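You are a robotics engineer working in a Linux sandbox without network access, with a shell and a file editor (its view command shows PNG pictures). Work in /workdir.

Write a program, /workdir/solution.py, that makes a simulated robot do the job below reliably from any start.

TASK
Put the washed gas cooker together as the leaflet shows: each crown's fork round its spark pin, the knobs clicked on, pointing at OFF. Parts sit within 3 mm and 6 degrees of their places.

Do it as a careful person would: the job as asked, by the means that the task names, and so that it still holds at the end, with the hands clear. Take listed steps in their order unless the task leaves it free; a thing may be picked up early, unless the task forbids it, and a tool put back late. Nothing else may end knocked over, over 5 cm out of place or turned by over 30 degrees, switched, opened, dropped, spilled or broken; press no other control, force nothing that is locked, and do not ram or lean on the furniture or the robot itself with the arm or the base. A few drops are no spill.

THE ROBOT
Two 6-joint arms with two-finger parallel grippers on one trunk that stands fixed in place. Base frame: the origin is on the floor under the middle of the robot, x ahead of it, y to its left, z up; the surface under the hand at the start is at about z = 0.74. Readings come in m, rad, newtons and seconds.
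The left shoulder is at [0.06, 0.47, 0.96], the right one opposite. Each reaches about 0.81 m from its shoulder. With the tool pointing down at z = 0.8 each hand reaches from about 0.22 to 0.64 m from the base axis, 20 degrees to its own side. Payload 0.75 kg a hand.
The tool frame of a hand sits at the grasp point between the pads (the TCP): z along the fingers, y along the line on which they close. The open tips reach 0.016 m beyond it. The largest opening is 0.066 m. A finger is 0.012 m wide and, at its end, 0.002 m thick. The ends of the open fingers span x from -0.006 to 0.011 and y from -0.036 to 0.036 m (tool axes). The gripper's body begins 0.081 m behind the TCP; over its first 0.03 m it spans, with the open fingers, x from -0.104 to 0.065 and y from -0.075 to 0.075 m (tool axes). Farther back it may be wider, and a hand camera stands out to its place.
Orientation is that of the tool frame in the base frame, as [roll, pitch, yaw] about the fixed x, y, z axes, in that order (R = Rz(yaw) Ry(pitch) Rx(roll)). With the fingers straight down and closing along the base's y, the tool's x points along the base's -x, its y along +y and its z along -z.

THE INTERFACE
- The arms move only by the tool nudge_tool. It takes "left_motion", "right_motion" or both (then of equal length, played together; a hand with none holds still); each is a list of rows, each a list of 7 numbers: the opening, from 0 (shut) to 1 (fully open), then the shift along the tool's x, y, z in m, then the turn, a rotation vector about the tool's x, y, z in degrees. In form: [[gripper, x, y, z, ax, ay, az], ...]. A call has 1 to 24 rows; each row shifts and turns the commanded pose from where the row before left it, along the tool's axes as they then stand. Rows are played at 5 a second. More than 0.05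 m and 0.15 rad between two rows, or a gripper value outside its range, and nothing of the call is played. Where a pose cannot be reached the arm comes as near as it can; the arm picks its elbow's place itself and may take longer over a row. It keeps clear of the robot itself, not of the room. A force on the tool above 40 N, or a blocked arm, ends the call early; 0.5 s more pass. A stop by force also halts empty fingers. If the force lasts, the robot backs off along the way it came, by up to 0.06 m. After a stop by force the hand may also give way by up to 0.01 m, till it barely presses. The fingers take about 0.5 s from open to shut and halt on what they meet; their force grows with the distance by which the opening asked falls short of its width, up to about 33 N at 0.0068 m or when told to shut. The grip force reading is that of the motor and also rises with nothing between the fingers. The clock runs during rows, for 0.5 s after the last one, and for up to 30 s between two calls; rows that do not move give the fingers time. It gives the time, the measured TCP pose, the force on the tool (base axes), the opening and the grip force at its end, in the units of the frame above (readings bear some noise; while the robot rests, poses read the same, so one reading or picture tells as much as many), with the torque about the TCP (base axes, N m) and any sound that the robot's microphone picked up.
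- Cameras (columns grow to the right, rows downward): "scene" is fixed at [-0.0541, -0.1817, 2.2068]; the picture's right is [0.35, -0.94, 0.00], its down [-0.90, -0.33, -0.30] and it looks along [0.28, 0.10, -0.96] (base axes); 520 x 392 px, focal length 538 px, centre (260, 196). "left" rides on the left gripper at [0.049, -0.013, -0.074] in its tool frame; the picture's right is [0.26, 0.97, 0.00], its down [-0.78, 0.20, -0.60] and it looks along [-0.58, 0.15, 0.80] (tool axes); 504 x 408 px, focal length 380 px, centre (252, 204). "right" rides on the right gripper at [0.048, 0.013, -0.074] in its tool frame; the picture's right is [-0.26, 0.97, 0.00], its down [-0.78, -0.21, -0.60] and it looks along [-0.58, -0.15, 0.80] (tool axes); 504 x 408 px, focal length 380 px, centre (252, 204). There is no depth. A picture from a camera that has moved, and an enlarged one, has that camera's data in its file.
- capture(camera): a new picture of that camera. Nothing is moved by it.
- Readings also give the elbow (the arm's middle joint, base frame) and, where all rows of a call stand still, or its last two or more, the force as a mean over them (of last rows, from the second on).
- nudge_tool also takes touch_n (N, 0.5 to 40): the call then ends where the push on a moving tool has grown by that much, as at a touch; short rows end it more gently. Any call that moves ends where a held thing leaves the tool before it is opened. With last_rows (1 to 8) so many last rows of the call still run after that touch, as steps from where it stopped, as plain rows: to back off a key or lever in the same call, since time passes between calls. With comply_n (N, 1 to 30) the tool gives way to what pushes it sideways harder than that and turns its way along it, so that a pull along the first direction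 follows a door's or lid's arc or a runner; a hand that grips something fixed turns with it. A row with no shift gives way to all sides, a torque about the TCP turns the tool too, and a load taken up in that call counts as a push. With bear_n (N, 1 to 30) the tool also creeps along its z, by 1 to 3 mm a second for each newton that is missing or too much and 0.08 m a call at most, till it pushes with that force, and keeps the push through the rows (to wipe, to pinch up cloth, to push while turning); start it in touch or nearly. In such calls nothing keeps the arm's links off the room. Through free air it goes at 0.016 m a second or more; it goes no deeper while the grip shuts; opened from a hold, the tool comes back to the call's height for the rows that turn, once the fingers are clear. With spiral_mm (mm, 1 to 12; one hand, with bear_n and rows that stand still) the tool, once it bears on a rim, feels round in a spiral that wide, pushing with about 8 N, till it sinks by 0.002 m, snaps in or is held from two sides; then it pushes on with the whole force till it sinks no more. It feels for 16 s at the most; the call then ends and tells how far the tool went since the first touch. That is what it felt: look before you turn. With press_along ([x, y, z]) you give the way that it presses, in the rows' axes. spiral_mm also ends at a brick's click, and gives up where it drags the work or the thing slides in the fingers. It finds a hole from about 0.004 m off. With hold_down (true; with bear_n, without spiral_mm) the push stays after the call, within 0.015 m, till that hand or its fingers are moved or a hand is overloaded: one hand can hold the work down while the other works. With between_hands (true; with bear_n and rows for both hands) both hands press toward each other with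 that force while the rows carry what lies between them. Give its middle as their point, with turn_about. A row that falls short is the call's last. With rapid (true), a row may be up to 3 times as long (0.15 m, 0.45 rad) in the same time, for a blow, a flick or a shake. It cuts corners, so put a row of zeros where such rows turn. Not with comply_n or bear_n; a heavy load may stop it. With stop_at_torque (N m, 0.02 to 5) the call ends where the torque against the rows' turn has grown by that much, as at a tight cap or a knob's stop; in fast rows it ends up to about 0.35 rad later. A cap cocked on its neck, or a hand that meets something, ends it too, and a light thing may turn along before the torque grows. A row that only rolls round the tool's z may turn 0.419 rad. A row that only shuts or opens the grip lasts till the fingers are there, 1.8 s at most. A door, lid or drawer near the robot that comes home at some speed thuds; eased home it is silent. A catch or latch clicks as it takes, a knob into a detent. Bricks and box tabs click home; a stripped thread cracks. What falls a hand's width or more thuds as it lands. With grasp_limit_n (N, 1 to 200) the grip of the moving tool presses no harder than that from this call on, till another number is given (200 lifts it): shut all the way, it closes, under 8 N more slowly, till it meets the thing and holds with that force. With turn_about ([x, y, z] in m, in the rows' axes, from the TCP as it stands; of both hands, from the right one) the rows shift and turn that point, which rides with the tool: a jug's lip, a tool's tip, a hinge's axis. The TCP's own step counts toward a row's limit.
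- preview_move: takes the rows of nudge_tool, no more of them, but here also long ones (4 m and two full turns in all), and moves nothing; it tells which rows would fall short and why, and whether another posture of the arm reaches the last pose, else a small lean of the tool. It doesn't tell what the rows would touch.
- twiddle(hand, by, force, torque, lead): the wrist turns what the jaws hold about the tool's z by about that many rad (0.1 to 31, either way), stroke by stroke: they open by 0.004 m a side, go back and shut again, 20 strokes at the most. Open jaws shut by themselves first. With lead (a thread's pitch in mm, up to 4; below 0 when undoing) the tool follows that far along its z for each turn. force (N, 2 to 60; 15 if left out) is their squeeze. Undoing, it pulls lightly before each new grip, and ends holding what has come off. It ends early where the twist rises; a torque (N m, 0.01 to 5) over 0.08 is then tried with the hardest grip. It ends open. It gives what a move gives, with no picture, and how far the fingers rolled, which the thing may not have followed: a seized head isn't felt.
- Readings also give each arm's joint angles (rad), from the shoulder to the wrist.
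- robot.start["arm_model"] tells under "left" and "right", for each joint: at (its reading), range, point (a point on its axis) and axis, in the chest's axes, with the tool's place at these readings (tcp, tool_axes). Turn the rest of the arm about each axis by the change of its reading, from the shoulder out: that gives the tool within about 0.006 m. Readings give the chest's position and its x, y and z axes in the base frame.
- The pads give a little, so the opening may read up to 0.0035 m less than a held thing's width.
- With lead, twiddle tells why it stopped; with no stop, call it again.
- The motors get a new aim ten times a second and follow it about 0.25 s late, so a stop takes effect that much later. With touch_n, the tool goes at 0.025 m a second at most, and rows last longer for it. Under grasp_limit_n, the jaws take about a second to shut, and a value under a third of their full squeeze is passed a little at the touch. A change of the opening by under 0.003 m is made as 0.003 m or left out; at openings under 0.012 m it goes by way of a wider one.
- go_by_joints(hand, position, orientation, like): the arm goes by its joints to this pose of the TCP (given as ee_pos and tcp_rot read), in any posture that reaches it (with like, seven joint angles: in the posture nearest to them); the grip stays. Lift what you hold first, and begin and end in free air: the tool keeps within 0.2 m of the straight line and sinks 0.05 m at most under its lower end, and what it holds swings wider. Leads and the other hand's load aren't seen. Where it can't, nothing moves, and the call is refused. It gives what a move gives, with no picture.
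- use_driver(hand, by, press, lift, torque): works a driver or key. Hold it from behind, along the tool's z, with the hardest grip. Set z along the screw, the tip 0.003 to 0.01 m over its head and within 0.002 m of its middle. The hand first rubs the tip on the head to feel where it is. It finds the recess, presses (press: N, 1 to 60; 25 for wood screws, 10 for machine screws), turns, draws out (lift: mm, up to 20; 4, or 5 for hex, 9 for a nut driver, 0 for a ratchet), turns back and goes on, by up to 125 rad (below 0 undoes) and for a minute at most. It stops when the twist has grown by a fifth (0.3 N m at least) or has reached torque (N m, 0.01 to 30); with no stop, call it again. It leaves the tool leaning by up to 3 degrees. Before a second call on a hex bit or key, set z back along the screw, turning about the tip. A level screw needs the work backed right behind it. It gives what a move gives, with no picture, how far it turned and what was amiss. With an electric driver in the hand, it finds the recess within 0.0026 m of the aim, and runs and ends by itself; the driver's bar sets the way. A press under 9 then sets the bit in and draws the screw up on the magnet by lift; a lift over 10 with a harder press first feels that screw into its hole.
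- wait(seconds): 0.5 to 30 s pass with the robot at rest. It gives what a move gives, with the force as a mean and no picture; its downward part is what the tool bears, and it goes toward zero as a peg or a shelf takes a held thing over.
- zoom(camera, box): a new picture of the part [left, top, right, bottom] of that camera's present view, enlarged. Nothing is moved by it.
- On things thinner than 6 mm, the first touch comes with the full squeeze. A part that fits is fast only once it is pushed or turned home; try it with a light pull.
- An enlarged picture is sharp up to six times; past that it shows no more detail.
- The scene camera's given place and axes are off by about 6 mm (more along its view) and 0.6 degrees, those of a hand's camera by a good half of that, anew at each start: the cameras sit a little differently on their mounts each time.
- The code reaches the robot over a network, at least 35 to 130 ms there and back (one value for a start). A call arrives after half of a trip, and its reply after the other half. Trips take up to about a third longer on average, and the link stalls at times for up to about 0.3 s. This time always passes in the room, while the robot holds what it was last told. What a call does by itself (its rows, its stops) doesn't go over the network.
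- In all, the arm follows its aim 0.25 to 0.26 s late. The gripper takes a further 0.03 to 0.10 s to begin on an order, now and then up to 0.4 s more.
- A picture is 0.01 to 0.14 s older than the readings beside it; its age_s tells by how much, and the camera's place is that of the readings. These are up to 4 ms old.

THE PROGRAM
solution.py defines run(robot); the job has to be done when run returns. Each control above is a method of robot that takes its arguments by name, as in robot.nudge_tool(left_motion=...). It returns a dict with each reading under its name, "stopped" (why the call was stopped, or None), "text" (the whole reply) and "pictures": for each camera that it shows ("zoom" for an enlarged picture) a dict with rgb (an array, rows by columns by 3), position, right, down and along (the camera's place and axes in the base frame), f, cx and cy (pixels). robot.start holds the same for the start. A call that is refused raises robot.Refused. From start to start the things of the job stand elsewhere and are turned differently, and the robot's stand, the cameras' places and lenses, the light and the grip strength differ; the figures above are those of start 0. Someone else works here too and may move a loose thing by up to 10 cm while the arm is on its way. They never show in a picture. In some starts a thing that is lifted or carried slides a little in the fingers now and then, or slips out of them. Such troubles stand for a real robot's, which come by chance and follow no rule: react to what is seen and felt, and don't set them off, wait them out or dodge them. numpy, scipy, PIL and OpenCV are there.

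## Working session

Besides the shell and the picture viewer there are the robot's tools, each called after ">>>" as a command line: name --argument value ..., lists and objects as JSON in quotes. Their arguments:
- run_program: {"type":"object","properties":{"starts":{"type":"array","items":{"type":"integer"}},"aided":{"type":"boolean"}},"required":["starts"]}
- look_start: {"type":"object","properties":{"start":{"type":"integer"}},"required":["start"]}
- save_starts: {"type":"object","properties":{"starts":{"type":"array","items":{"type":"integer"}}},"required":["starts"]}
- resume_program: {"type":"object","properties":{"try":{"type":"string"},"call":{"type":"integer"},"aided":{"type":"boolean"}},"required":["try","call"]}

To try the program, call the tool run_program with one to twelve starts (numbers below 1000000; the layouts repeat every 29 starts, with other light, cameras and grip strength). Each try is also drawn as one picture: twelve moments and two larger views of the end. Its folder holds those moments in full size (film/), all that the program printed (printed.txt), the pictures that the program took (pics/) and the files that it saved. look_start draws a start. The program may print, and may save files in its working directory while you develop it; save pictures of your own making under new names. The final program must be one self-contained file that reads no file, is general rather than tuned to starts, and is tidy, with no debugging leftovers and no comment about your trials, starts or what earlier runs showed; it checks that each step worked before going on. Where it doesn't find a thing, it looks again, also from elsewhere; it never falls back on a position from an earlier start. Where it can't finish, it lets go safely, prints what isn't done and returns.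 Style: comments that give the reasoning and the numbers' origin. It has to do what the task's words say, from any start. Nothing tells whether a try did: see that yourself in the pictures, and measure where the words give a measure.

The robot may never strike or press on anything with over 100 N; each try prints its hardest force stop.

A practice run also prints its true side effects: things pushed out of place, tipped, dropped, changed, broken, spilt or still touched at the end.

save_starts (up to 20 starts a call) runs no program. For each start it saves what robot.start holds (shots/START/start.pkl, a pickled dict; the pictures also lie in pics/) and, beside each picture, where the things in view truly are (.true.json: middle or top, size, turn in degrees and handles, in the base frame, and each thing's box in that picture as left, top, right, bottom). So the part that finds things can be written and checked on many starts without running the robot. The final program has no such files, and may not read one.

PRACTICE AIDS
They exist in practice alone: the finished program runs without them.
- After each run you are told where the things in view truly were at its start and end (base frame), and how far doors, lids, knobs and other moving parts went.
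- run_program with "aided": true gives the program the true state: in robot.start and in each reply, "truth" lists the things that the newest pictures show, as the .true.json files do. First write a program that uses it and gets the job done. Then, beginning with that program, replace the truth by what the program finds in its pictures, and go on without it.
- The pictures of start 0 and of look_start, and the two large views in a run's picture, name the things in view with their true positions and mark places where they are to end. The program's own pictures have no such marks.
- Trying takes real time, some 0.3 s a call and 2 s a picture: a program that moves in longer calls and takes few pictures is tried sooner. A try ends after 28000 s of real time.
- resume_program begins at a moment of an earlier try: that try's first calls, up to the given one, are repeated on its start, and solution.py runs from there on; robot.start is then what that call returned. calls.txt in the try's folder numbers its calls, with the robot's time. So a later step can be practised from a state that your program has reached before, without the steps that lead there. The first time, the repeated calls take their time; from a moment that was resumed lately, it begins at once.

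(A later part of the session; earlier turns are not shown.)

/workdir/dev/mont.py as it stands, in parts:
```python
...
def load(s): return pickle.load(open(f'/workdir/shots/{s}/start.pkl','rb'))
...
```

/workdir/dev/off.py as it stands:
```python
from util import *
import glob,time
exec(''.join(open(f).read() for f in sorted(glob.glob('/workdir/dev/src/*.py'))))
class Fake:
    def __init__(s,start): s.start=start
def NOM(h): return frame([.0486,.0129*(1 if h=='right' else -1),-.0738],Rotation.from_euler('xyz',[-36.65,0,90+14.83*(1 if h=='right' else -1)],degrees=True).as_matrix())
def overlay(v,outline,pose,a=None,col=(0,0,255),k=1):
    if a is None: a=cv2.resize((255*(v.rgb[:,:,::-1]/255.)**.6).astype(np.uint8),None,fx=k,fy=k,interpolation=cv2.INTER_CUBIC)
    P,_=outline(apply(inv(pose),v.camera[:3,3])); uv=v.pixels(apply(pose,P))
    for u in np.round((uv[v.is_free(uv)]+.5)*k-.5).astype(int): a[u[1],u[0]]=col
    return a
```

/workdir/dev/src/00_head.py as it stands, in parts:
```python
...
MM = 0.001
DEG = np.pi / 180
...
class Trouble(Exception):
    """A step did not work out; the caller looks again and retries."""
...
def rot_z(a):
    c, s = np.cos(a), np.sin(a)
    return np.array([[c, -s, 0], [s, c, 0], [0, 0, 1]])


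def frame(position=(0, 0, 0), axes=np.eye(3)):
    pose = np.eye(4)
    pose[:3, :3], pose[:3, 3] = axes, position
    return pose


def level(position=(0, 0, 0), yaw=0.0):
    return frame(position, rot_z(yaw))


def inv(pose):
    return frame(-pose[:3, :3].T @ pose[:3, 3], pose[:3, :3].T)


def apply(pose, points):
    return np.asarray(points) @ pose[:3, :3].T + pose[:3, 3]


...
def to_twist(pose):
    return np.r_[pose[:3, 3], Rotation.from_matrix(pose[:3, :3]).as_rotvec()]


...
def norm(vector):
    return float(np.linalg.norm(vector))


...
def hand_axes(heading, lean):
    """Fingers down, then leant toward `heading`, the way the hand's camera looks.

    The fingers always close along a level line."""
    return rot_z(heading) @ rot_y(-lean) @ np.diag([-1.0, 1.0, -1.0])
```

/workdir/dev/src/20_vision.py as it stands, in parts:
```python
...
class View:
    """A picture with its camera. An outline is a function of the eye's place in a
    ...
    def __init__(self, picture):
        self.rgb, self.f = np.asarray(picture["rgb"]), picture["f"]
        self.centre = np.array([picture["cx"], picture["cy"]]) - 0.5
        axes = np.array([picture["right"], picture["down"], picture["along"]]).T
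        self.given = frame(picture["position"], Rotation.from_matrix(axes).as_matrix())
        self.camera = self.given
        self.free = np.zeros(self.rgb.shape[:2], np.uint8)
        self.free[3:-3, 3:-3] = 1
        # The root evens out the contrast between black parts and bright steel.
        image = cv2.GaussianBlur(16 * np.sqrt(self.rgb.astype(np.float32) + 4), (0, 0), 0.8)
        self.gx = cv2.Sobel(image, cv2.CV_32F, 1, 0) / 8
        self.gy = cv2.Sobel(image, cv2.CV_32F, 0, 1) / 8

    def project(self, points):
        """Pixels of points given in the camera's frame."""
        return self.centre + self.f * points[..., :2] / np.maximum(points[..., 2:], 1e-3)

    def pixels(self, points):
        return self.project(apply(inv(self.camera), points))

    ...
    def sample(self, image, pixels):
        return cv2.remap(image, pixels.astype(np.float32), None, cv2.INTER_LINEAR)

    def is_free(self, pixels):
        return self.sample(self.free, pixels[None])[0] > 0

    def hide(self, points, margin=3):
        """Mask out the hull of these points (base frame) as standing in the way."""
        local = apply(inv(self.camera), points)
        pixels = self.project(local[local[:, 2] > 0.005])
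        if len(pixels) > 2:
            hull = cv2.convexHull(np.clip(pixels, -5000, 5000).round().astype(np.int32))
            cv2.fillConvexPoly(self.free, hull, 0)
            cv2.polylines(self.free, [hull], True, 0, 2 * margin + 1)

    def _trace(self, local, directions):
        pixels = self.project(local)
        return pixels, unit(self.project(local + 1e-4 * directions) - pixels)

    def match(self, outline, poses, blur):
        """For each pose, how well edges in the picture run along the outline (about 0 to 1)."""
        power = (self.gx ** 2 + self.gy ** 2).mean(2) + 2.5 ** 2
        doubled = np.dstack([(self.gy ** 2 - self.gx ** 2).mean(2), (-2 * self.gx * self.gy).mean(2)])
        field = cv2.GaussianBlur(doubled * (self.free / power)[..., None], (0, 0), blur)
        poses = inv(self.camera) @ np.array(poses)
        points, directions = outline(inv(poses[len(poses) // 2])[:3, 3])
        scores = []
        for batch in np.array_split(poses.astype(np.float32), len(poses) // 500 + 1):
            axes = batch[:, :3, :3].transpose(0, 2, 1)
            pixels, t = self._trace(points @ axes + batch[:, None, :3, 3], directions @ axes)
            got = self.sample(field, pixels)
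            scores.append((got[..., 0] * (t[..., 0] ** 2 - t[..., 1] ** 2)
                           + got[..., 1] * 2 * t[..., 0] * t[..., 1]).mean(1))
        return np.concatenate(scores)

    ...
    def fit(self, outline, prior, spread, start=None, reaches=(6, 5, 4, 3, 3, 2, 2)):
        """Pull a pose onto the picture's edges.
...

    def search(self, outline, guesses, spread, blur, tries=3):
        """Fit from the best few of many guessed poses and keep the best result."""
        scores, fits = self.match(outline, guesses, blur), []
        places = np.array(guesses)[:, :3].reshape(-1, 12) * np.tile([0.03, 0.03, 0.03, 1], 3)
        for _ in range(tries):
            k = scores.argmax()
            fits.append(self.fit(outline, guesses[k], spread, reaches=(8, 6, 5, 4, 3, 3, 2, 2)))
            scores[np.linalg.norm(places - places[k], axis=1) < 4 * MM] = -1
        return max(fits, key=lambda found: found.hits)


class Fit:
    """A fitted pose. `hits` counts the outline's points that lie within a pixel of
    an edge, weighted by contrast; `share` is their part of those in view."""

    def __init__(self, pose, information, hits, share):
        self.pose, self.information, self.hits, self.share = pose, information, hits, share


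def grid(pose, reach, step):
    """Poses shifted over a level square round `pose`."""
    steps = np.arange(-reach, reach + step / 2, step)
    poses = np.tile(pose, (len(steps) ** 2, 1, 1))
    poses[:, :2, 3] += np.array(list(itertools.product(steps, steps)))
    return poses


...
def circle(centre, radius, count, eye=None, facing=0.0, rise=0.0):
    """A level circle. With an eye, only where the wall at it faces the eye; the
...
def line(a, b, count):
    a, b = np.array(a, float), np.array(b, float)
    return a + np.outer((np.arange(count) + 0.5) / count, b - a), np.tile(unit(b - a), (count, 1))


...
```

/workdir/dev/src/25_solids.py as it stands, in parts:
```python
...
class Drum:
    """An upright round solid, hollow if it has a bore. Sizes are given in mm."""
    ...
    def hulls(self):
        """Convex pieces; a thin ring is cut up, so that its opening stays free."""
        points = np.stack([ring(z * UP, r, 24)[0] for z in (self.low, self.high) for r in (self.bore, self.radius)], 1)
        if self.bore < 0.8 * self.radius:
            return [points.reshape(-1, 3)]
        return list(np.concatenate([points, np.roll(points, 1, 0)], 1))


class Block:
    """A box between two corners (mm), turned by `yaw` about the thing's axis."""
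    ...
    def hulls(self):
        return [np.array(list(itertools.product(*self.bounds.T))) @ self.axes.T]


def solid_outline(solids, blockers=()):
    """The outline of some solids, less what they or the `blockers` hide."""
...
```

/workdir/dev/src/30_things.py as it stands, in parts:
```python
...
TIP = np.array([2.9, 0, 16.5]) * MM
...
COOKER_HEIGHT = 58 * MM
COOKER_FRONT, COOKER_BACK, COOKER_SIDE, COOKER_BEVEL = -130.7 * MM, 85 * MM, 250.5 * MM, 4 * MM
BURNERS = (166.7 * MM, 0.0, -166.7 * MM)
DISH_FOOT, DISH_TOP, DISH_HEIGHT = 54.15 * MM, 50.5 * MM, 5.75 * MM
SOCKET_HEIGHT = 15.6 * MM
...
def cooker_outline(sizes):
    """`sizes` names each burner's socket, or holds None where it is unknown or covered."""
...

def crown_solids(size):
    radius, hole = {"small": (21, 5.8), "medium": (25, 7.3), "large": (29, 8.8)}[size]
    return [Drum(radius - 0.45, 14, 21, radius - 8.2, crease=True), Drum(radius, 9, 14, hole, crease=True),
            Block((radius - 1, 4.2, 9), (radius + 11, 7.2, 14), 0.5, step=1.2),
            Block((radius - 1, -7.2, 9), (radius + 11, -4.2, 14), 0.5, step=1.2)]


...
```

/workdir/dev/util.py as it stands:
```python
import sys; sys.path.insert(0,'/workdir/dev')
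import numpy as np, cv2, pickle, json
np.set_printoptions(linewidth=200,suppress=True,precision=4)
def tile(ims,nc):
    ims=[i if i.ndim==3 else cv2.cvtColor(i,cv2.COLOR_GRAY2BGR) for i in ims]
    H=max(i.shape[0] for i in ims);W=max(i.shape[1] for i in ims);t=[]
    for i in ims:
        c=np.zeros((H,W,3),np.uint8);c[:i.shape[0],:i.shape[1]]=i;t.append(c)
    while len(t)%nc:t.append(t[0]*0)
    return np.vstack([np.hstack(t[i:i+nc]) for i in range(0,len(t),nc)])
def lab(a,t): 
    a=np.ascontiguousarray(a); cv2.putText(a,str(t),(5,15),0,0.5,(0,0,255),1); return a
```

>>> run_program --starts '[29,30,31,32,33,34,35,36,37,38]' --aided true

```text
start 29: the program ran to its end; ended at 9 s after 11 calls; force stops 0; side effects: none; picture: runs/012_start29/film.png
truly, at the start (base frame, m): table-top gas cooker middle [0.358, 0.0, 0.781], turned -90.0 degrees; large flame crown middle [0.544, -0.109, 0.75], turned -22.0 degrees; large flame cap middle [0.485, -0.363, 0.746], turned 89.0 degrees; round pot support middle [0.346, 0.387, 0.763], turned 28.0 degrees; small flame crown middle [0.551, 0.121, 0.75], turned -80.0 degrees; small flame cap middle [0.601, -0.247, 0.746], turned -162.0 degrees; round pot support middle [0.531, 0.388, 0.763], turned -135.0 degrees; medium flame crown middle [0.611, -0.009, 0.75], turned 31.0 degrees; medium flame cap middle [0.651, 0.092, 0.746], turned -85.0 degrees; round pot support middle [0.319, -0.402, 0.763], turned 3.0 degrees; gas knob middle [0.612, -0.384, 0.753], turned -3.0 degrees; gas knob middle [0.415, -0.566, 0.753], turned 19.0 degrees; gas knob middle [0.556, -0.315, 0.753], turned 49.0 degrees
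truly, at the end (base frame, m): table-top gas cooker middle [0.358, 0.0, 0.781], turned -90.0 degrees; large flame crown middle [0.544, -0.109, 0.75], turned -22.0 degrees; large flame cap middle [0.485, -0.363, 0.746], turned 89.0 degrees; round pot support middle [0.346, 0.387, 0.763], turned 28.0 degrees; small flame crown middle [0.551, 0.121, 0.75], turned -80.0 degrees; small flame cap middle [0.601, -0.247, 0.746], turned -162.0 degrees; round pot support middle [0.531, 0.388, 0.763], turned -135.0 degrees; medium flame crown middle [0.611, -0.009, 0.75], turned 31.0 degrees; medium flame cap middle [0.651, 0.092, 0.746], turned -85.0 degrees; round pot support middle [0.319, -0.402, 0.763], turned 3.0 degrees; gas knob middle [0.612, -0.384, 0.753], turned -3.0 degrees; gas knob middle [0.415, -0.566, 0.753], turned 19.0 degrees; gas knob middle [0.556, -0.315, 0.753], turned 49.0 degrees

start 30: the program ran to its end; ended at 9 s after 11 calls; force stops 0; side effects: none; picture: runs/012_start30/film.png
truly, at the start (base frame, m): table-top gas cooker middle [0.37, -0.018, 0.781], turned -93.0 degrees; large flame crown middle [0.574, -0.151, 0.75], turned -59.0 degrees; large flame cap middle [0.714, -0.284, 0.746], turned -112.0 degrees; round pot support middle [0.35, 0.492, 0.763], turned 119.0 degrees; small flame crown middle [0.651, 0.249, 0.75], turned -37.0 degrees; small flame cap middle [0.634, -0.061, 0.746], turned -121.0 degrees; round pot support middle [0.559, 0.396, 0.763], turned -24.0 degrees; medium flame crown middle [0.549, 0.027, 0.75], turned -99.0 degrees; medium flame cap middle [0.65, 0.137, 0.746], turned 116.0 degrees; round pot support middle [0.4, -0.366, 0.763], turned 1.0 degrees; gas knob middle [0.551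, -0.321, 0.753], turned 130.0 degrees; gas knob middle [0.59, -0.417, 0.753], turned -112.0 degrees; gas knob middle [0.583, -0.237, 0.753], turned -23.0 degrees
truly, at the end (base frame, m): table-top gas cooker middle [0.37, -0.018, 0.781], turned -93.0 degrees; large flame crown middle [0.574, -0.151, 0.75], turned -59.0 degrees; large flame cap middle [0.714, -0.284, 0.746], turned -112.0 degrees; round pot support middle [0.35, 0.492, 0.763], turned 119.0 degrees; small flame crown middle [0.651, 0.249, 0.75], turned -37.0 degrees; small flame cap middle [0.634, -0.061, 0.746], turned -121.0 degrees; round pot support middle [0.559, 0.396, 0.763], turned -24.0 degrees; medium flame crown middle [0.549, 0.027, 0.75], turned -99.0 degrees; medium flame cap middle [0.65, 0.137, 0.746], turned 116.0 degrees; round pot support middle [0.4, -0.366, 0.763], turned 1.0 degrees; gas knob middle [0.551, -0.321, 0.753], turned 130.0 degrees; gas knob middle [0.59, -0.417, 0.753], turned -112.0 degrees; gas knob middle [0.583, -0.237, 0.753], turned -23.0 degrees

start 31: the program ran to its end; ended at 8 s after 11 calls; force stops 0; side effects: none; picture: runs/012_start31/film.png
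truly, at the start (base frame, m): table-top gas cooker middle [0.356, 0.016, 0.781], turned -90.0 degrees; large flame crown middle [0.624, -0.119, 0.75], turned -124.0 degrees; large flame cap middle [0.578, -0.228, 0.746], turned -82.0 degrees; round pot support middle [0.342, 0.37, 0.763], turned -24.0 degrees; small flame crown middle [0.629, 0.24, 0.75], turned -15.0 degrees; small flame cap middle [0.529, -0.067, 0.746], turned 49.0 degrees; round pot support middle [0.616, 0.381, 0.763], turned -50.0 degrees; medium flame crown middle [0.556, 0.153, 0.75], turned -57.0 degrees; medium flame cap middle [0.532, 0.042, 0.746], turned -67.0 degrees; round pot support middle [0.328, -0.436, 0.763], turned -130.0 degrees; gas knob middle [0.385, -0.289, 0.753], turned 61.0 degrees; gas knob middle [0.525, -0.473, 0.753], turned -61.0 degrees; gas knob middle [0.589, -0.314, 0.753], turned 78.0 degrees
truly, at the end (base frame, m): table-top gas cooker middle [0.356, 0.016, 0.781], turned -90.0 degrees; large flame crown middle [0.624, -0.119, 0.75], turned -124.0 degrees; large flame cap middle [0.578, -0.228, 0.746], turned -82.0 degrees; round pot support middle [0.342, 0.37, 0.763], turned -24.0 degrees; small flame crown middle [0.629, 0.24, 0.75], turned -15.0 degrees; small flame cap middle [0.529, -0.067, 0.746], turned 49.0 degrees; round pot support middle [0.616, 0.381, 0.763], turned -50.0 degrees; medium flame crown middle [0.556, 0.153, 0.75], turned -57.0 degrees; medium flame cap middle [0.532, 0.042, 0.746], turned -67.0 degrees; round pot support middle [0.328, -0.436, 0.763], turned -130.0 degrees; gas knob middle [0.385, -0.289, 0.753], turned 61.0 degrees; gas knob middle [0.525, -0.473, 0.753], turned -61.0 degrees; gas knob middle [0.589, -0.314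, 0.753], turned 78.0 degrees

start 32: the program ran to its end; ended at 9 s after 11 calls; force stops 0; side effects: none; picture: runs/012_start32/film.png
truly, at the start (base frame, m): table-top gas cooker middle [0.392, 0.108, 0.781], turned -90.0 degrees; large flame crown middle [0.591, 0.053, 0.75], turned -73.0 degrees; large flame cap middle [0.613, -0.086, 0.746], turned -177.0 degrees; round pot support middle [0.365, 0.467, 0.763], turned 176.0 degrees; small flame crown middle [0.582, 0.348, 0.75], turned 63.0 degrees; small flame cap middle [0.638, 0.17, 0.746], turned -71.0 degrees; round pot support middle [0.56, 0.509, 0.763], turned 132.0 degrees; medium flame crown middle [0.645, 0.249, 0.75], turned 115.0 degrees; medium flame cap middle [0.562, 0.163, 0.746], turned -105.0 degrees; round pot support middle [0.346, -0.352, 0.763], turned -12.0 degrees; gas knob middle [0.462, -0.224, 0.753], turned 86.0 degrees; gas knob middle [0.385, -0.212, 0.753], turned -45.0 degrees; gas knob middle [0.59, -0.211, 0.753], turned -145.0 degrees
truly, at the end (base frame, m): table-top gas cooker middle [0.392, 0.108, 0.781], turned -90.0 degrees; large flame crown middle [0.591, 0.053, 0.75], turned -73.0 degrees; large flame cap middle [0.613, -0.086, 0.746], turned -177.0 degrees; round pot support middle [0.365, 0.467, 0.763], turned 176.0 degrees; small flame crown middle [0.582, 0.348, 0.75], turned 63.0 degrees; small flame cap middle [0.638, 0.17, 0.746], turned -71.0 degrees; round pot support middle [0.56, 0.509, 0.763], turned 132.0 degrees; medium flame crown middle [0.645, 0.249, 0.75], turned 115.0 degrees; medium flame cap middle [0.562, 0.163, 0.746], turned -105.0 degrees; round pot support middle [0.346, -0.352, 0.763], turned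 -12.0 degrees; gas knob middle [0.462, -0.224, 0.753], turned 86.0 degrees; gas knob middle [0.385, -0.212, 0.753], turned -45.0 degrees; gas knob middle [0.59, -0.211, 0.753], turned -145.0 degrees

start 33: the program ran to its end; ended at 8 s after 11 calls; force stops 0; side effects: none; picture: runs/012_start33/film.png
truly, at the start (base frame, m): table-top gas cooker middle [0.375, -0.019, 0.781], turned -91.0 degrees; large flame crown middle [0.57, -0.242, 0.75], turned 0.0 degrees; large flame cap middle [0.508, -0.492, 0.746], turned -28.0 degrees; round pot support middle [0.37, 0.404, 0.763], turned 75.0 degrees; small flame crown middle [0.637, 0.09, 0.75], turned 24.0 degrees; small flame cap middle [0.543, 0.067, 0.746], turned -178.0 degrees; round pot support middle [0.551, 0.347, 0.763], turned -109.0 degrees; medium flame crown middle [0.619, -0.019, 0.75], turned 173.0 degrees; medium flame cap middle [0.639, -0.152, 0.746], turned 77.0 degrees; round pot support middle [0.3, -0.387, 0.763], turned -126.0 degrees; gas knob middle [0.473, -0.339, 0.753], turned -69.0 degrees; gas knob middle [0.464, -0.412, 0.753], turned -99.0 degrees; gas knob middle [0.738, -0.292, 0.753], turned 133.0 degrees
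truly, at the end (base frame, m): table-top gas cooker middle [0.375, -0.019, 0.781], turned -91.0 degrees; large flame crown middle [0.57, -0.242, 0.75], turned 0.0 degrees; large flame cap middle [0.508, -0.492, 0.746], turned -28.0 degrees; round pot support middle [0.37, 0.404, 0.763], turned 75.0 degrees; small flame crown middle [0.637, 0.09, 0.75], turned 24.0 degrees; small flame cap middle [0.543, 0.067, 0.746], turned -178.0 degrees; round pot support middle [0.551, 0.347, 0.763], turned -109.0 degrees; medium flame crown middle [0.619, -0.019, 0.75], turned 173.0 degrees; medium flame cap middle [0.639, -0.152, 0.746], turned 77.0 degrees; round pot support middle [0.3, -0.387, 0.763], turned -126.0 degrees; gas knob middle [0.473, -0.339, 0.753], turned -69.0 degrees; gas knob middle [0.464, -0.412, 0.753], turned -99.0 degrees; gas knob middle [0.738, -0.292, 0.753], turned 133.0 degrees

start 34: the program ran to its end; ended at 10 s after 11 calls; force stops 0; side effects: none; picture: runs/012_start34/film.png
truly, at the start (base frame, m): table-top gas cooker middle [0.383, 0.11, 0.781], turned -90.0 degrees; large flame crown middle [0.635, 0.075, 0.75], turned 105.0 degrees; large flame cap middle [0.646, -0.135, 0.746], turned 11.0 degrees; round pot support middle [0.3, 0.45, 0.763], turned -75.0 degrees; small flame crown middle [0.618, 0.178, 0.75], turned 26.0 degrees; small flame cap middle [0.547, 0.052, 0.746], turned 63.0 degrees; round pot support middle [0.53, 0.443, 0.763], turned -174.0 degrees; medium flame crown middle [0.64, 0.273, 0.75], turned -150.0 degrees; medium flame cap middle [0.652, 0.373, 0.746], turned -42.0 degrees; round pot support middle [0.372, -0.349, 0.763], turned 132.0 degrees; gas knob middle [0.497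, -0.208, 0.753], turned 110.0 degrees; gas knob middle [0.557, -0.335, 0.753], turned -126.0 degrees; gas knob middle [0.582, -0.22, 0.753], turned -7.0 degrees; leaflet middle [0.812, 0.129, 0.873], turned -87.0 degrees
truly, at the end (base frame, m): table-top gas cooker middle [0.383, 0.11, 0.781], turned -90.0 degrees; large flame crown middle [0.635, 0.075, 0.75], turned 105.0 degrees; large flame cap middle [0.646, -0.135, 0.746], turned 11.0 degrees; round pot support middle [0.3, 0.45, 0.763], turned -75.0 degrees; small flame crown middle [0.618, 0.178, 0.75], turned 26.0 degrees; small flame cap middle [0.547, 0.052, 0.746], turned 63.0 degrees; round pot support middle [0.53, 0.443, 0.763], turned -174.0 degrees; medium flame crown middle [0.64, 0.273, 0.75], turned -150.0 degrees; medium flame cap middle [0.652, 0.373, 0.746], turned -42.0 degrees; round pot support middle [0.372, -0.349, 0.763], turned 132.0 degrees; gas knob middle [0.497, -0.208, 0.753], turned 110.0 degrees; gas knob middle [0.557, -0.335, 0.753], turned -126.0 degrees; gas knob middle [0.582, -0.22, 0.753], turned -7.0 degrees

start 35: the program ran to its end; ended at 9 s after 11 calls; force stops 0; side effects: none; picture: runs/012_start35/film.png
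truly, at the start (base frame, m): table-top gas cooker middle [0.326, 0.02, 0.781], turned -89.0 degrees; large flame crown middle [0.538, -0.152, 0.75], turned -142.0 degrees; large flame cap middle [0.651, -0.22, 0.746], turned -45.0 degrees; round pot support middle [0.252, 0.413, 0.763], turned -6.0 degrees; small flame crown middle [0.507, 0.172, 0.75], turned 11.0 degrees; small flame cap middle [0.495, -0.028, 0.746], turned -87.0 degrees; round pot support middle [0.511, 0.382, 0.763], turned -86.0 degrees; medium flame crown middle [0.558, 0.079, 0.75], turned -100.0 degrees; medium flame cap middle [0.575, -0.01, 0.746], turned 102.0 degrees; round pot support middle [0.24, -0.31, 0.763], turned 92.0 degrees; gas knob middle [0.347, -0.31, 0.753], turned -81.0 degrees; gas knob middle [0.451, -0.346, 0.753], turned -108.0 degrees; gas knob middle [0.534, -0.246, 0.753], turned -31.0 degrees
truly, at the end (base frame, m): table-top gas cooker middle [0.326, 0.02, 0.781], turned -89.0 degrees; large flame crown middle [0.538, -0.152, 0.75], turned -142.0 degrees; large flame cap middle [0.651, -0.22, 0.746], turned -45.0 degrees; round pot support middle [0.252, 0.413, 0.763], turned -6.0 degrees; small flame crown middle [0.507, 0.172, 0.75], turned 11.0 degrees; small flame cap middle [0.495, -0.028, 0.746], turned -87.0 degrees; round pot support middle [0.511, 0.382, 0.763], turned -86.0 degrees; medium flame crown middle [0.558, 0.079, 0.75], turned -100.0 degrees; medium flame cap middle [0.575, -0.01, 0.746], turned 102.0 degrees; round pot support middle [0.24, -0.31, 0.763], turned 92.0 degrees; gas knob middle [0.347, -0.31, 0.753], turned -81.0 degrees; gas knob middle [0.451, -0.346, 0.753], turned -108.0 degrees; gas knob middle [0.534, -0.246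, 0.753], turned -31.0 degrees

start 36: the program ran to its end; ended at 9 s after 11 calls; force stops 0; side effects: none; picture: runs/012_start36/film.png
truly, at the start (base frame, m): table-top gas cooker middle [0.366, -0.015, 0.781], turned 94.0 degrees; large flame crown middle [0.617, -0.251, 0.75], turned -176.0 degrees; large flame cap middle [0.48, -0.559, 0.746], turned -10.0 degrees; round pot support middle [0.351, 0.335, 0.763], turned 13.0 degrees; small flame crown middle [0.568, 0.205, 0.75], turned -60.0 degrees; small flame cap middle [0.563, -0.106, 0.746], turned -62.0 degrees; round pot support middle [0.582, 0.38, 0.763], turned -39.0 degrees; medium flame crown middle [0.563, 0.091, 0.75], turned -153.0 degrees; medium flame cap middle [0.555, 0.008, 0.746], turned -99.0 degrees; round pot support middle [0.282, -0.475, 0.763], turned 138.0 degrees; gas knob middle [0.434, -0.347, 0.753], turned -11.0 degrees; gas knob middle [0.463, -0.42, 0.753], turned 100.0 degrees; gas knob middle [0.623, -0.398, 0.753], turned -61.0 degrees
truly, at the end (base frame, m): table-top gas cooker middle [0.366, -0.015, 0.781], turned 94.0 degrees; large flame crown middle [0.617, -0.251, 0.75], turned -176.0 degrees; large flame cap middle [0.48, -0.559, 0.746], turned -10.0 degrees; round pot support middle [0.351, 0.335, 0.763], turned 13.0 degrees; small flame crown middle [0.568, 0.205, 0.75], turned -60.0 degrees; small flame cap middle [0.563, -0.106, 0.746], turned -62.0 degrees; round pot support middle [0.582, 0.38, 0.763], turned -39.0 degrees; medium flame crown middle [0.563, 0.091, 0.75], turned -153.0 degrees; medium flame cap middle [0.555, 0.008, 0.746], turned -99.0 degrees; round pot support middle [0.282, -0.475, 0.763],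 turned 138.0 degrees; gas knob middle [0.434, -0.347, 0.753], turned -11.0 degrees; gas knob middle [0.463, -0.42, 0.753], turned 100.0 degrees; gas knob middle [0.623, -0.398, 0.753], turned -61.0 degrees

start 37: the program ran to its end; ended at 8 s after 11 calls; force stops 0; side effects: none; picture: runs/012_start37/film.png
truly, at the start (base frame, m): table-top gas cooker middle [0.376, 0.021, 0.781], turned -89.0 degrees; large flame crown middle [0.644, -0.036, 0.75], turned -46.0 degrees; large flame cap middle [0.549, -0.061, 0.746], turned -6.0 degrees; round pot support middle [0.36, 0.443, 0.763], turned -87.0 degrees; small flame crown middle [0.571, 0.279, 0.75], turned 101.0 degrees; small flame cap middle [0.602, 0.099, 0.746], turned -113.0 degrees; round pot support middle [0.652, 0.403, 0.763], turned 170.0 degrees; medium flame crown middle [0.584, 0.184, 0.75], turned -82.0 degrees; medium flame cap middle [0.58, -0.147, 0.746], turned -119.0 degrees; round pot support middle [0.369, -0.349, 0.763], turned -130.0 degrees; gas knob middle [0.599, -0.299, 0.753], turned 35.0 degrees; gas knob middle [0.5, -0.355, 0.753], turned 75.0 degrees; gas knob middle [0.604, -0.23, 0.753], turned 42.0 degrees
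truly, at the end (base frame, m): table-top gas cooker middle [0.376, 0.021, 0.781], turned -89.0 degrees; large flame crown middle [0.644, -0.036, 0.75], turned -46.0 degrees; large flame cap middle [0.549, -0.061, 0.746], turned -6.0 degrees; round pot support middle [0.36, 0.443, 0.763], turned -87.0 degrees; small flame crown middle [0.571, 0.279, 0.75], turned 101.0 degrees; small flame cap middle [0.602, 0.099, 0.746], turned -113.0 degrees; round pot support middle [0.652, 0.403, 0.763], turned 170.0 degrees; medium flame crown middle [0.584, 0.184, 0.75], turned -82.0 degrees; medium flame cap middle [0.58, -0.147, 0.746], turned -119.0 degrees; round pot support middle [0.369, -0.349, 0.763], turned -130.0 degrees; gas knob middle [0.599, -0.299, 0.753], turned 35.0 degrees; gas knob middle [0.5, -0.355, 0.753], turned 75.0 degrees; gas knob middle [0.604, -0.23, 0.753], turned 42.0 degrees

start 38: the program ran to its end; ended at 9 s after 11 calls; force stops 0; side effects: none; picture: runs/012_start38/film.png
truly, at the start (base frame, m): table-top gas cooker middle [0.313, 0.144, 0.781], turned -90.0 degrees; large flame crown middle [0.528, -0.044, 0.75], turned -36.0 degrees; large flame cap middle [0.454, -0.164, 0.746], turned -109.0 degrees; round pot support middle [0.293, 0.496, 0.763], turned 100.0 degrees; small flame crown middle [0.602, 0.292, 0.75], turned -166.0 degrees; small flame cap middle [0.538, 0.399, 0.746], turned 152.0 degrees; round pot support middle [0.468, 0.549, 0.763], turned 171.0 degrees; medium flame crown middle [0.507, 0.229, 0.75], turned -76.0 degrees; medium flame cap middle [0.494, 0.313, 0.746], turned -93.0 degrees; round pot support middle [0.284, -0.227, 0.763], turned 161.0 degrees; gas knob middle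 [0.425, -0.252, 0.753], turned 152.0 degrees; gas knob middle [0.539, -0.307, 0.753], turned 53.0 degrees; gas knob middle [0.661, -0.138, 0.753], turned -48.0 degrees
truly, at the end (base frame, m): table-top gas cooker middle [0.313, 0.144, 0.781], turned -90.0 degrees; large flame crown middle [0.528, -0.044, 0.75], turned -36.0 degrees; large flame cap middle [0.454, -0.164, 0.746], turned -109.0 degrees; round pot support middle [0.293, 0.496, 0.763], turned 100.0 degrees; small flame crown middle [0.602, 0.292, 0.75], turned -166.0 degrees; small flame cap middle [0.538, 0.399, 0.746], turned 152.0 degrees; round pot support middle [0.468, 0.549, 0.763], turned 171.0 degrees; medium flame crown middle [0.507, 0.229, 0.75], turned -76.0 degrees; medium flame cap middle [0.494, 0.313, 0.746], turned -93.0 degrees; round pot support middle [0.284, -0.227, 0.763], turned 161.0 degrees; gas knob middle [0.425, -0.252, 0.753], turned 152.0 degrees; gas knob middle [0.539, -0.307, 0.753], turned 53.0 degrees; gas knob middle [0.661, -0.138, 0.753], turned -48.0 degrees
```

```bash
cd /workdir; cat > dev/t16.py <<'E'
from off import *
ims=[]
for k in range(29,39):
    S,truth,t0=pickle.load(open(f'runs/012_start{k}/data.pkl','rb'))
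    X,Y=np.meshgrid(np.arange(.9,.05,-.003),np.arange(.8,-.8,-.003),indexing='ij'); P=np.dstack([X,Y,0*X+.75])
    o=np.zeros(X.shape+(3,),np.uint8)
    for p in S[1:]:
        v=View(p); px=v.pixels(P); m=v.sample(v.free,px)>0; o[m]=v.sample(v.rgb,px)[m]
    ims.append(lab(o[:,:,::-1],f"{k} f{S[0]['f']:.0f} {np.round(S[0]['position'],2)} zf{S[2]['f']:.0f}"))
    print([t for t in t0 if 'leaf' in t['name']][:1],end='')
cv2.imwrite('dev/a.png',tile(ims,3))
E
python dev/t16.py
```

```text
[][][][][][{'name': 'leaflet', 'centre': [0.812, 0.129, 0.873], 'size': [0.42, 0.193, 0.265], 'yaw': -87.0, 'tilt': 0, 'foot_top_z': [0.74, 1.005]}][][][][]
```

View /workdir/dev/a.png

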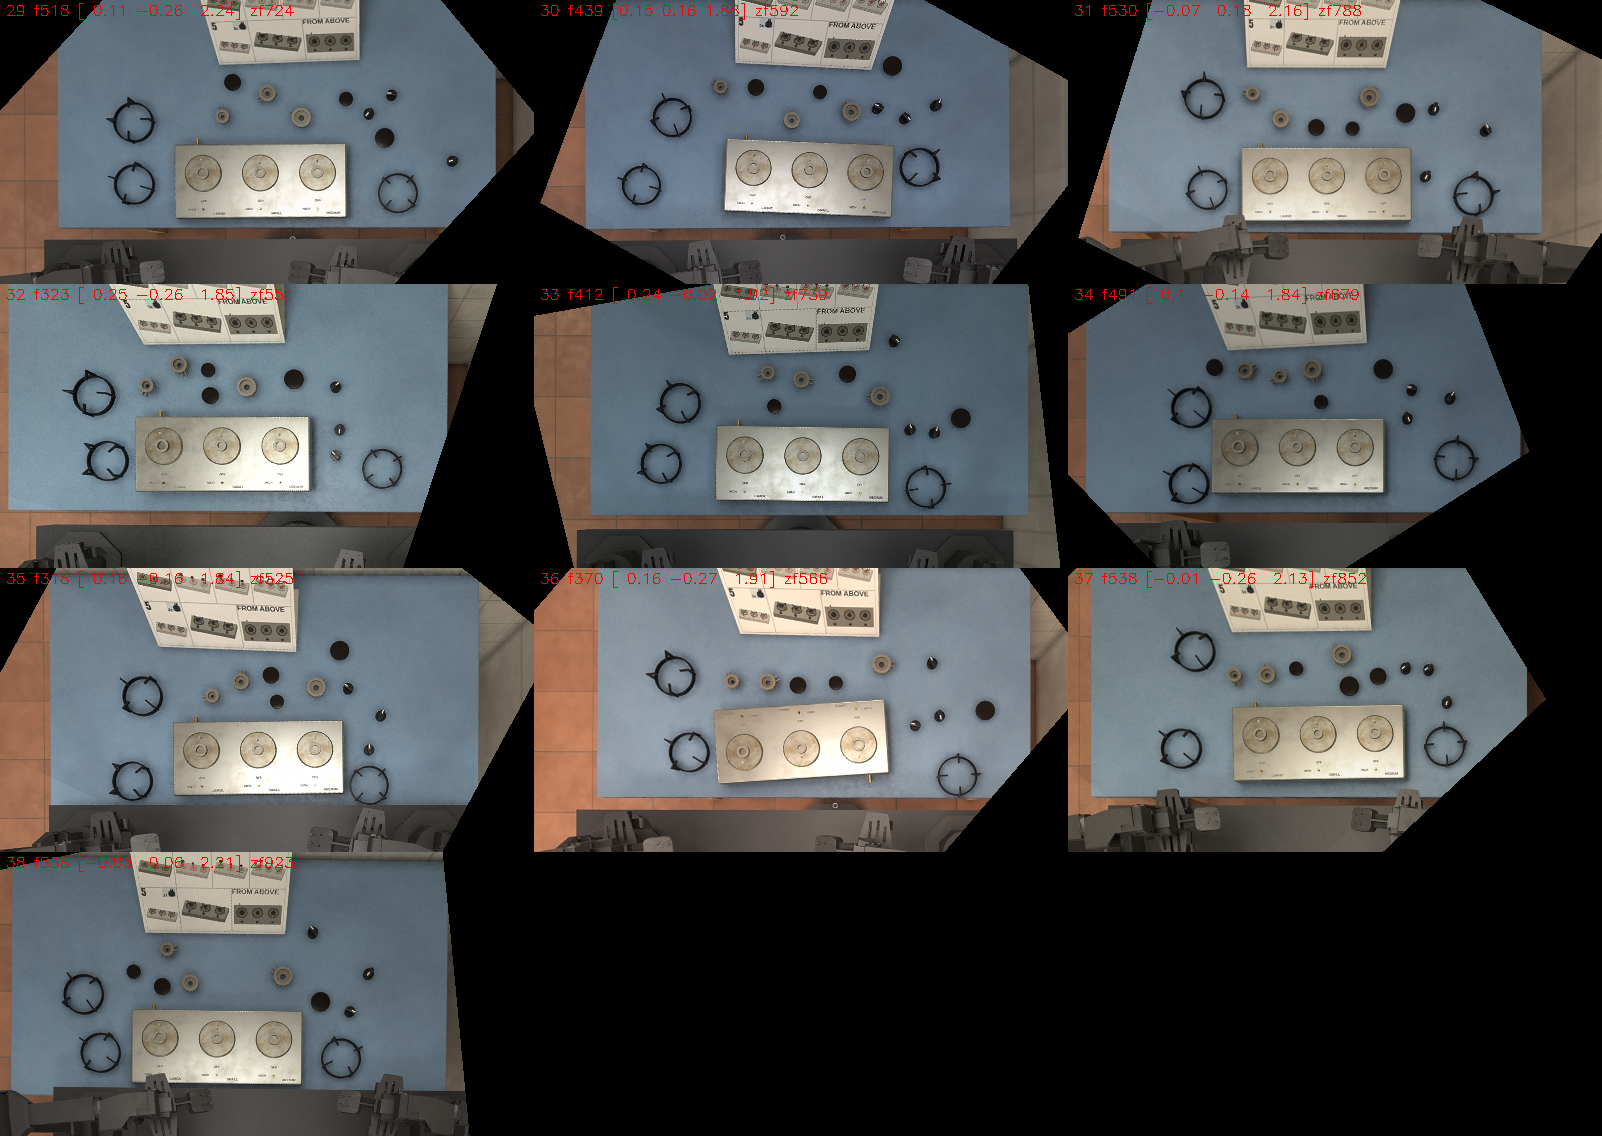

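```bash
cd /workdir; python - <<'E'
p='dev/src/20_vision.py'; s=open(p).read()
old=s[s.index('        power = (self.gx'):s.index('        poses = inv(self.camera) @ np.array(poses)')]
s=s.replace(old,'''        if blur not in self.fields:
            power = (self.gx ** 2 + self.gy ** 2).mean(2) + 2.5 ** 2
            doubled = np.dstack([(self.gy ** 2 - self.gx ** 2).mean(2), (-2 * self.gx * self.gy).mean(2)])
            self.fields[blur] = cv2.GaussianBlur(doubled * (self.free / power)[..., None], (0, 0), blur)
''').replace("got = self.sample(field, pixels)","got = self.sample(self.fields[blur], pixels)")
s=s.replace('''        self.gy = cv2.Sobel(image, cv2.CV_32F, 0, 1) / 8
''','''        self.gy = cv2.Sobel(image, cv2.CV_32F, 0, 1) / 8
        self.fields = {}
''')
s=s.replace('''            cv2.polylines(self.free, [hull], True, 0, 2 * margin + 1)
''','''            cv2.polylines(self.free, [hull], True, 0, 2 * margin + 1)
        self.fields = {}

    def scale(self, pose):
        """Pixels per metre at this place."""
        return self.f / norm(pose[:3, 3] - self.camera[:3, 3])

    def brightness(self, points):
        """The median grey value at those of the points that are in view."""
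        pixels = self.pixels(points)
        values = self.sample(self.rgb, pixels[None])[0][self.is_free(pixels)]
        return float(np.median(values)) if len(values) else np.nan
''')
a=s.index('    def search('); b=s.index('class Fit:')
s=s[:a].rstrip()+'\n\n\n'+s[b:]
open(p,'w').write(s)
p='dev/src/30_things.py'; s=open(p).read()
s=s[:s.index('def crown_solids')]
open(p,'w').write(s)
E
cat > dev/src/32_parts.py <<'E'
class Part:
    """A loose part. Its frame lies at the middle of its foot, with x along the fork
    or the knob's mark. The first `round_solids` of its solids look alike at any yaw.

    period   the yaw after which it repeats itself
    width    what the fingers close on
    tip      where the fingertips' edge goes: back along the heading, and up
    rise     the height of its foot over the cooker's top when it is seated
    sink     how far it goes down from first meeting its seat until it is home
    """
    size, period, round_solids, headings = None, 2 * np.pi, 1, None

    def __init__(self):
        self.pose, self.seat, self.seated = None, None, False
        self.outline = solid_outline(self.solids)
        self.hulls = [hull for solid in self.solids for hull in solid.hulls()]
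        self.corners = np.vstack(self.hulls)
        self.radius, self.height = np.hypot(*self.corners[:, :2].T).max(), self.corners[:, 2].max()
        self.name = f"{self.size} {self.kind}" if self.size else self.kind

    def posts(self):
        """Upright cylinders (x, y, radius, top) that enclose the part."""
        return np.array([[*self.pose[:2, 3], self.radius, apply(self.pose, self.corners)[:, 2].max()]])

    def grasp(self, pose, heading, lean):
        """The hand's pose that takes the part at `pose`; the heading is about the part's axis."""
        axes = hand_axes(heading, lean)
        return pose @ frame(rot_z(heading) @ (-self.tip[0], 0, self.tip[1]) - axes @ TIP, axes)

    def locate(self, view, guess, reach, spread):
        """Find the part, at any yaw, within `reach` of a guessed pose."""
        scale = view.scale(guess)
        blur = max(1.0, round(0.7 * MM * scale))
        centred = solid_outline(self.solids[:self.round_solids])
        guesses = grid(guess, reach, blur / scale)
        pose = guesses[view.match(centred, guesses, blur).argmax()]
        pose = view.fit(centred, pose, spread, reaches=(4, 3, 2)).pose
        if self.period:
            keys = solid_outline(self.solids[self.round_solids:], self.solids[:self.round_solids])
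            turned = [pose @ level(yaw=yaw) for yaw in np.arange(0, self.period, 3 * DEG)]
            pose = max(turned, key=lambda each: view.match(keys, [each], blur)[0])
        return view.fit(self.outline, self.right_way_round(view, pose), spread)

    def right_way_round(self, view, pose):
        return pose


class Crown(Part):
    kind, round_solids = "crown", 2
    # Low on its wall. The 9 mm spigot goes into the socket.
    tip, sink, rise = (0, 11 * MM), 9 * MM, SOCKET_HEIGHT - 9 * MM

    def __init__(self, size):
        radius, hole = {"small": (21, 5.8), "medium": (25, 7.3), "large": (29, 8.8)}[size]
        self.size, self.width = size, 2 * radius * MM
        self.solids = [Drum(radius - 0.45, 14, 21, radius - 8.2, crease=True), Drum(radius, 9, 14, hole, crease=True),
                       Block((radius - 1, 4.2, 9), (radius + 11, 7.2, 14), 0.5, step=1.2),
                       Block((radius - 1, -7.2, 9), (radius + 11, -4.2, 14), 0.5, step=1.2)]
        super().__init__()


class Cap(Part):
    kind, period = "cap", 0
    # Just under its thin disc, which ends on top of the 21 mm crown.
    tip, sink, rise = (0, 4.5 * MM), 6.5 * MM, Crown.rise + 14.5 * MM

    def __init__(self, size):
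        radius = {"small": 21.5, "medium": 25.5, "large": 29.5}[size]
        self.size, self.width, self.solids = size, 2 * radius * MM, [Drum(radius, 6.5, 11, bevel=0.7)]
        super().__init__()


class Support(Part):
    kind, period, width, headings = "pot support", np.pi / 2, 4.5 * MM, (45, 135, 225, 315)
    # By the inner end of the nearest prong, as close to its middle as can be.
    tip, sink, rise = (42 * MM, 35 * MM), DISH_HEIGHT, 0.0
    solids = [Drum(59.4, 0, 10, 55, 0.3)] + [Block(low, (63.6, 2.25, 45.5), 0.9, heading * DEG, 3.7)
                                             for heading in headings for low in ((55.5, -2.25, 1), (34.3, -2.25, 37))]


class Knob(Part):
    kind, width, headings = "knob", 11.4 * MM, (0, 180)
    # By its ridge, just over the disc, which then bears the push onto the stem.
    tip, sink, rise = (0, 14 * MM), 12 * MM, 1 * MM
    solids = [Drum(16, 0, 12, bevel=0.7), Block((-15.2, -5.7, 12), (15.2, 5.7, 25.5), 2.3, step=1.5),
              Block((2.3, -1.25, 25.5), (13.4, 1.25, 25.9), step=1.0)]

    def right_way_round(self, view, pose):
        mark = line((4 * MM, 0, 26 * MM), (12 * MM, 0, 26 * MM), 9)[0]
        return max((pose, pose @ level(yaw=np.pi)), key=lambda each: view.brightness(apply(each, mark)))


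E
cat > dev/src/50_survey.py <<'E'
# ---------------------------------------------------------------- the fixed camera

# The table is at "about 0.74"; the cooker, once found, gives the exact height.
TABLE_GUESS = 0.74
# A map of all that the arms can reach.
CELL = 4 * MM
MAP = np.dstack(np.meshgrid(np.arange(0.05, 0.95, CELL), np.arange(-0.9, 0.9, CELL), indexing="ij"))


def disc(radius):
    steps = np.arange(-int(radius / CELL), int(radius / CELL) + 1) * CELL
    return (np.hypot(*np.meshgrid(steps, steps)) <= radius).astype(np.uint8)


def mean_over(image, outer, inner=0.0):
    """The mean of a map over a disc or ring round each cell."""
    steps = np.arange(-int(outer / CELL) - 1, int(outer / CELL) + 2) * CELL
    r = np.hypot(*np.meshgrid(steps, steps))
    kernel = np.clip((outer - r) / CELL + 0.5, 0, 1) * (np.clip((r - inner) / CELL + 0.5, 0, 1) if inner else 1)
    return cv2.filter2D(image.astype(np.float32), -1, kernel / kernel.sum())


class Scene:
    """The fixed camera. `error` takes its stated pose to the calibrated one."""

    def __init__(self, robot):
        self.robot, self.error, self.last = robot, frame(), None

    def look(self):
        self.last = View(self.robot.capture(camera="scene")["pictures"]["scene"])
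        self.last.camera = self.error @ self.last.given
        return self.last

    def zoom(self, pose, reach):
        """An enlarged picture of what lies within `reach` of a place."""
        middle = self.last.project(apply(inv(self.error @ self.last.given), pose[:3, 3]))
        half, size = reach * self.last.scale(pose), self.last.rgb.shape[1::-1]
        box = np.r_[np.maximum(middle - half, 0), np.minimum(middle + half, size)]
        view = View(self.robot.zoom(camera="scene", box=box.tolist())["pictures"]["zoom"])
        view.camera = self.error @ view.given
        return view

    def find_cooker(self):
        """Three dishes in a row give its place; its stems and edges tell which side is its front."""
        view, top = self.look(), TABLE_GUESS + COOKER_HEIGHT
        poses = np.tile(level((0, 0, top)), (MAP[..., 0].size, 1, 1))
        poses[:, :2, 3] = MAP.reshape(-1, 2)
        rims = circle((0, 0, DISH_HEIGHT / 2), (DISH_FOOT + DISH_TOP) / 2, 48)
        dishes = view.match(lambda eye: rims, poses, 1.0).reshape(MAP.shape[:2])
        rows = []
        for yaw in np.arange(0, np.pi, DEG):
            step = rot_z(yaw)[:2, 1] * BURNERS[0] / CELL
            score = sum(np.roll(dishes, np.round(k * step).astype(int), (0, 1)) for k in (-1, 0, 1))
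            rows.append((score.max(), yaw, score.argmax()))
        _, yaw, cell = max(rows)
        view = self.zoom(poses[cell], COOKER_SIDE + 20 * MM)
        found = max((view.fit(cooker_outline([None] * 3), poses[cell] @ level(yaw=yaw + turn),
                              [5 * MM, 5 * MM, 5 * MM, 0.3 * DEG, 0.3 * DEG, 2 * DEG]) for turn in (0, np.pi)),
                    key=lambda fit: fit.hits)
        if found.share < 0.3:
            raise Trouble("the cooker was not found")
        return found.pose


def strangeness(colours, usual):
    """0 where a colour is the usual one, or that in shadow; 1 where it is plainly another."""
    ratio = np.log((colours + 4.0) / (usual + 4.0))
    grey = ratio.mean(-1)
    hue = np.linalg.norm(ratio - grey[..., None], axis=-1)
    return np.clip(np.maximum(hue / 0.15 - 0.6, abs(grey) / 0.4 - 1.2), 0, 1)


def blobs(strange):
    """Cells of a map round which something of a part's size stands out, the plainest first."""
    discs = [mean_over(strange, r) - mean_over(strange, r + 14 * MM, r + 5 * MM) for r in np.arange(15, 31, 5) * MM]
    rings = mean_over(strange, 61 * MM, 53 * MM) - mean_over(strange, 48 * MM, 38 * MM)
    found = []
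    for score, is_ring in ((np.max(discs, 0), False), (rings, True)):
        peaks = (score == cv2.dilate(score, disc(28 * MM))) & (score > 0.3)
        found += [(score[tuple(cell)], MAP[tuple(cell)], is_ring) for cell in np.argwhere(peaks)]
    return [each[1:] for each in sorted(found, key=lambda each: -each[0])]


E
cat > dev/t17.py <<'E'
from off import *
class FR:
    def __init__(s,S): s.S=S
    def capture(s,camera): return {'pictures':{'scene':s.S[0]}}
    def zoom(s,camera,box):
        p=dict(s.S[0]); k=min(520/(box[2]-box[0]),392/(box[3]-box[1]))
        M=np.array([[k,0,-box[0]*k+(k-1)/2],[0,k,-box[1]*k+(k-1)/2]]); p['rgb']=cv2.warpAffine(p['rgb'],M,(520,392),flags=cv2.INTER_CUBIC); p['f']*=k; p['cx']=(p['cx']-box[0])*k; p['cy']=(p['cy']-box[1])*k
        return {'pictures':{'zoom':p}}
ims=[]
for k in range(29,39):
    S,truth,t0=pickle.load(open(f'runs/012_start{k}/data.pkl','rb')); sc=Scene(FR(S)); t1=time.time(); ck=sc.find_cooker()
    c=[t for t in truth if 'cooker' in t['name']][0]; CK=level(c['centre'][:2]+[.798],(c['yaw']+90)*DEG)@level([.015,0,0])
    v=sc.last; v.camera=CK@inv(ck)@v.given
    P=np.dstack([MAP,0*MAP[...,0]+.75]); px=v.pixels(P); col=v.sample(v.rgb,px).astype(np.float32); seen=v.sample(v.free,px)>0
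    L=apply(inv(CK),P); near=(abs(L[...,1])<.45)&(MAP[...,0]>.25)&(MAP[...,0]<.7)&seen
    st=strangeness(col,np.median(col[near],0))*seen+~seen
    B=blobs(st); ok=[]
    for t in truth:
        if 'cooker' in t['name'] or 'leaf' in t['name']: continue
        d=[(norm(b[0]-t['centre'][:2]),i) for i,b in enumerate(B) if b[1]==('support' in t['name'])]; ok.append((min(d)[1],round(min(d)[0]*1000)))
    print(k,(to_twist(inv(CK)@ck)*[1e3,1e3,1e3,57,57,57]).round(1),round(time.time()-t1,1),len(B),sorted(ok))
    a=cv2.cvtColor((st*255).astype(np.uint8),cv2.COLOR_GRAY2BGR)
    for b in B: cv2.circle(a,(int((b[0][1]+.9)/CELL),int((b[0][0]-.05)/CELL)),2,(0,255,0) if b[1] else (0,0,255),-1)
    ims.append(a[::-1,::-1])
cv2.imwrite('dev/a.png',tile(ims[:9],3))
E
python dev/t17.py
```

```text
29 [  2.3  13.2 -12.7  -0.2   0.4   0.5] 0.5 56 [(0, 5), (1, 7), (2, 6), (3, 7), (4, 4), (5, 5), (6, 4), (7, 11), (8, 9), (9, 8), (10, 6), (12, 2)]
30 [  4.   -4.7 -40.   -0.4   0.4   0.6] 0.5 65 [(0, 6), (1, 4), (2, 4), (3, 1), (4, 7), (5, 4), (6, 8), (7, 3), (8, 6), (9, 3), (10, 8), (11, 6)]
31 [ -6.4  11.8 -21.2  -0.2   0.3   0. ] 0.5 71 [(0, 0), (1, 9), (2, 1), (3, 3), (4, 3), (5, 2), (6, 2), (7, 1), (8, 2), (9, 7), (10, 2), (11, 4)]
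32 [ 1.4 11.5 -7.   0.5  0.6  0.3] 0.6 53 [(0, 8), (1, 8), (2, 16), (3, 9), (4, 17), (5, 3), (6, 6), (7, 4), (8, 10), (9, 5), (13, 4), (19, 4)]
33 [-10.1  13.2  -7.6   0.2   0.    0.3] 0.5 50 [(0, 4), (1, 6), (2, 3), (3, 4), (4, 9), (5, 5), (6, 5), (7, 8), (8, 11), (9, 6), (10, 7), (11, 5)]
34 [  1.4  -5.9 -12.    0.    0.1   0.2] 0.5 69 [(0, 6), (1, 5), (2, 6), (3, 6), (4, 4), (5, 12), (6, 9), (7, 5), (8, 15), (9, 4), (10, 3), (11, 7)]
35 [ 10.    2.4 -26.1   0.6   0.3  -0.2] 0.5 39 [(0, 7), (1, 7), (2, 7), (3, 7), (4, 8), (5, 3), (6, 6), (7, 9), (8, 7), (9, 2), (10, 4), (12, 3)]
36 [ -3.8  -7.7 -20.3  -0.5  -0.6  -0.2] 0.5 68 [(0, 2), (1, 1), (2, 9), (3, 4), (4, 6), (5, 6), (6, 5), (7, 8), (8, 6), (9, 5), (10, 6), (11, 6)]
37 [  1.1  22.  -16.2  -0.2   0.2  -0. ] 0.5 56 [(0, 4), (1, 6), (2, 2), (3, 17), (4, 4), (5, 7), (6, 2), (7, 6), (8, 3), (9, 8), (10, 5), (11, 3)]
38 [  5.1   4.3 -21.1  -0.2  -0.1  -0.7] 0.5 46 [(0, 6), (1, 4), (2, 5), (3, 5), (4, 11), (5, 4), (6, 7), (7, 6), (8, 4), (9, 7), (10, 4), (11, 2)]
```

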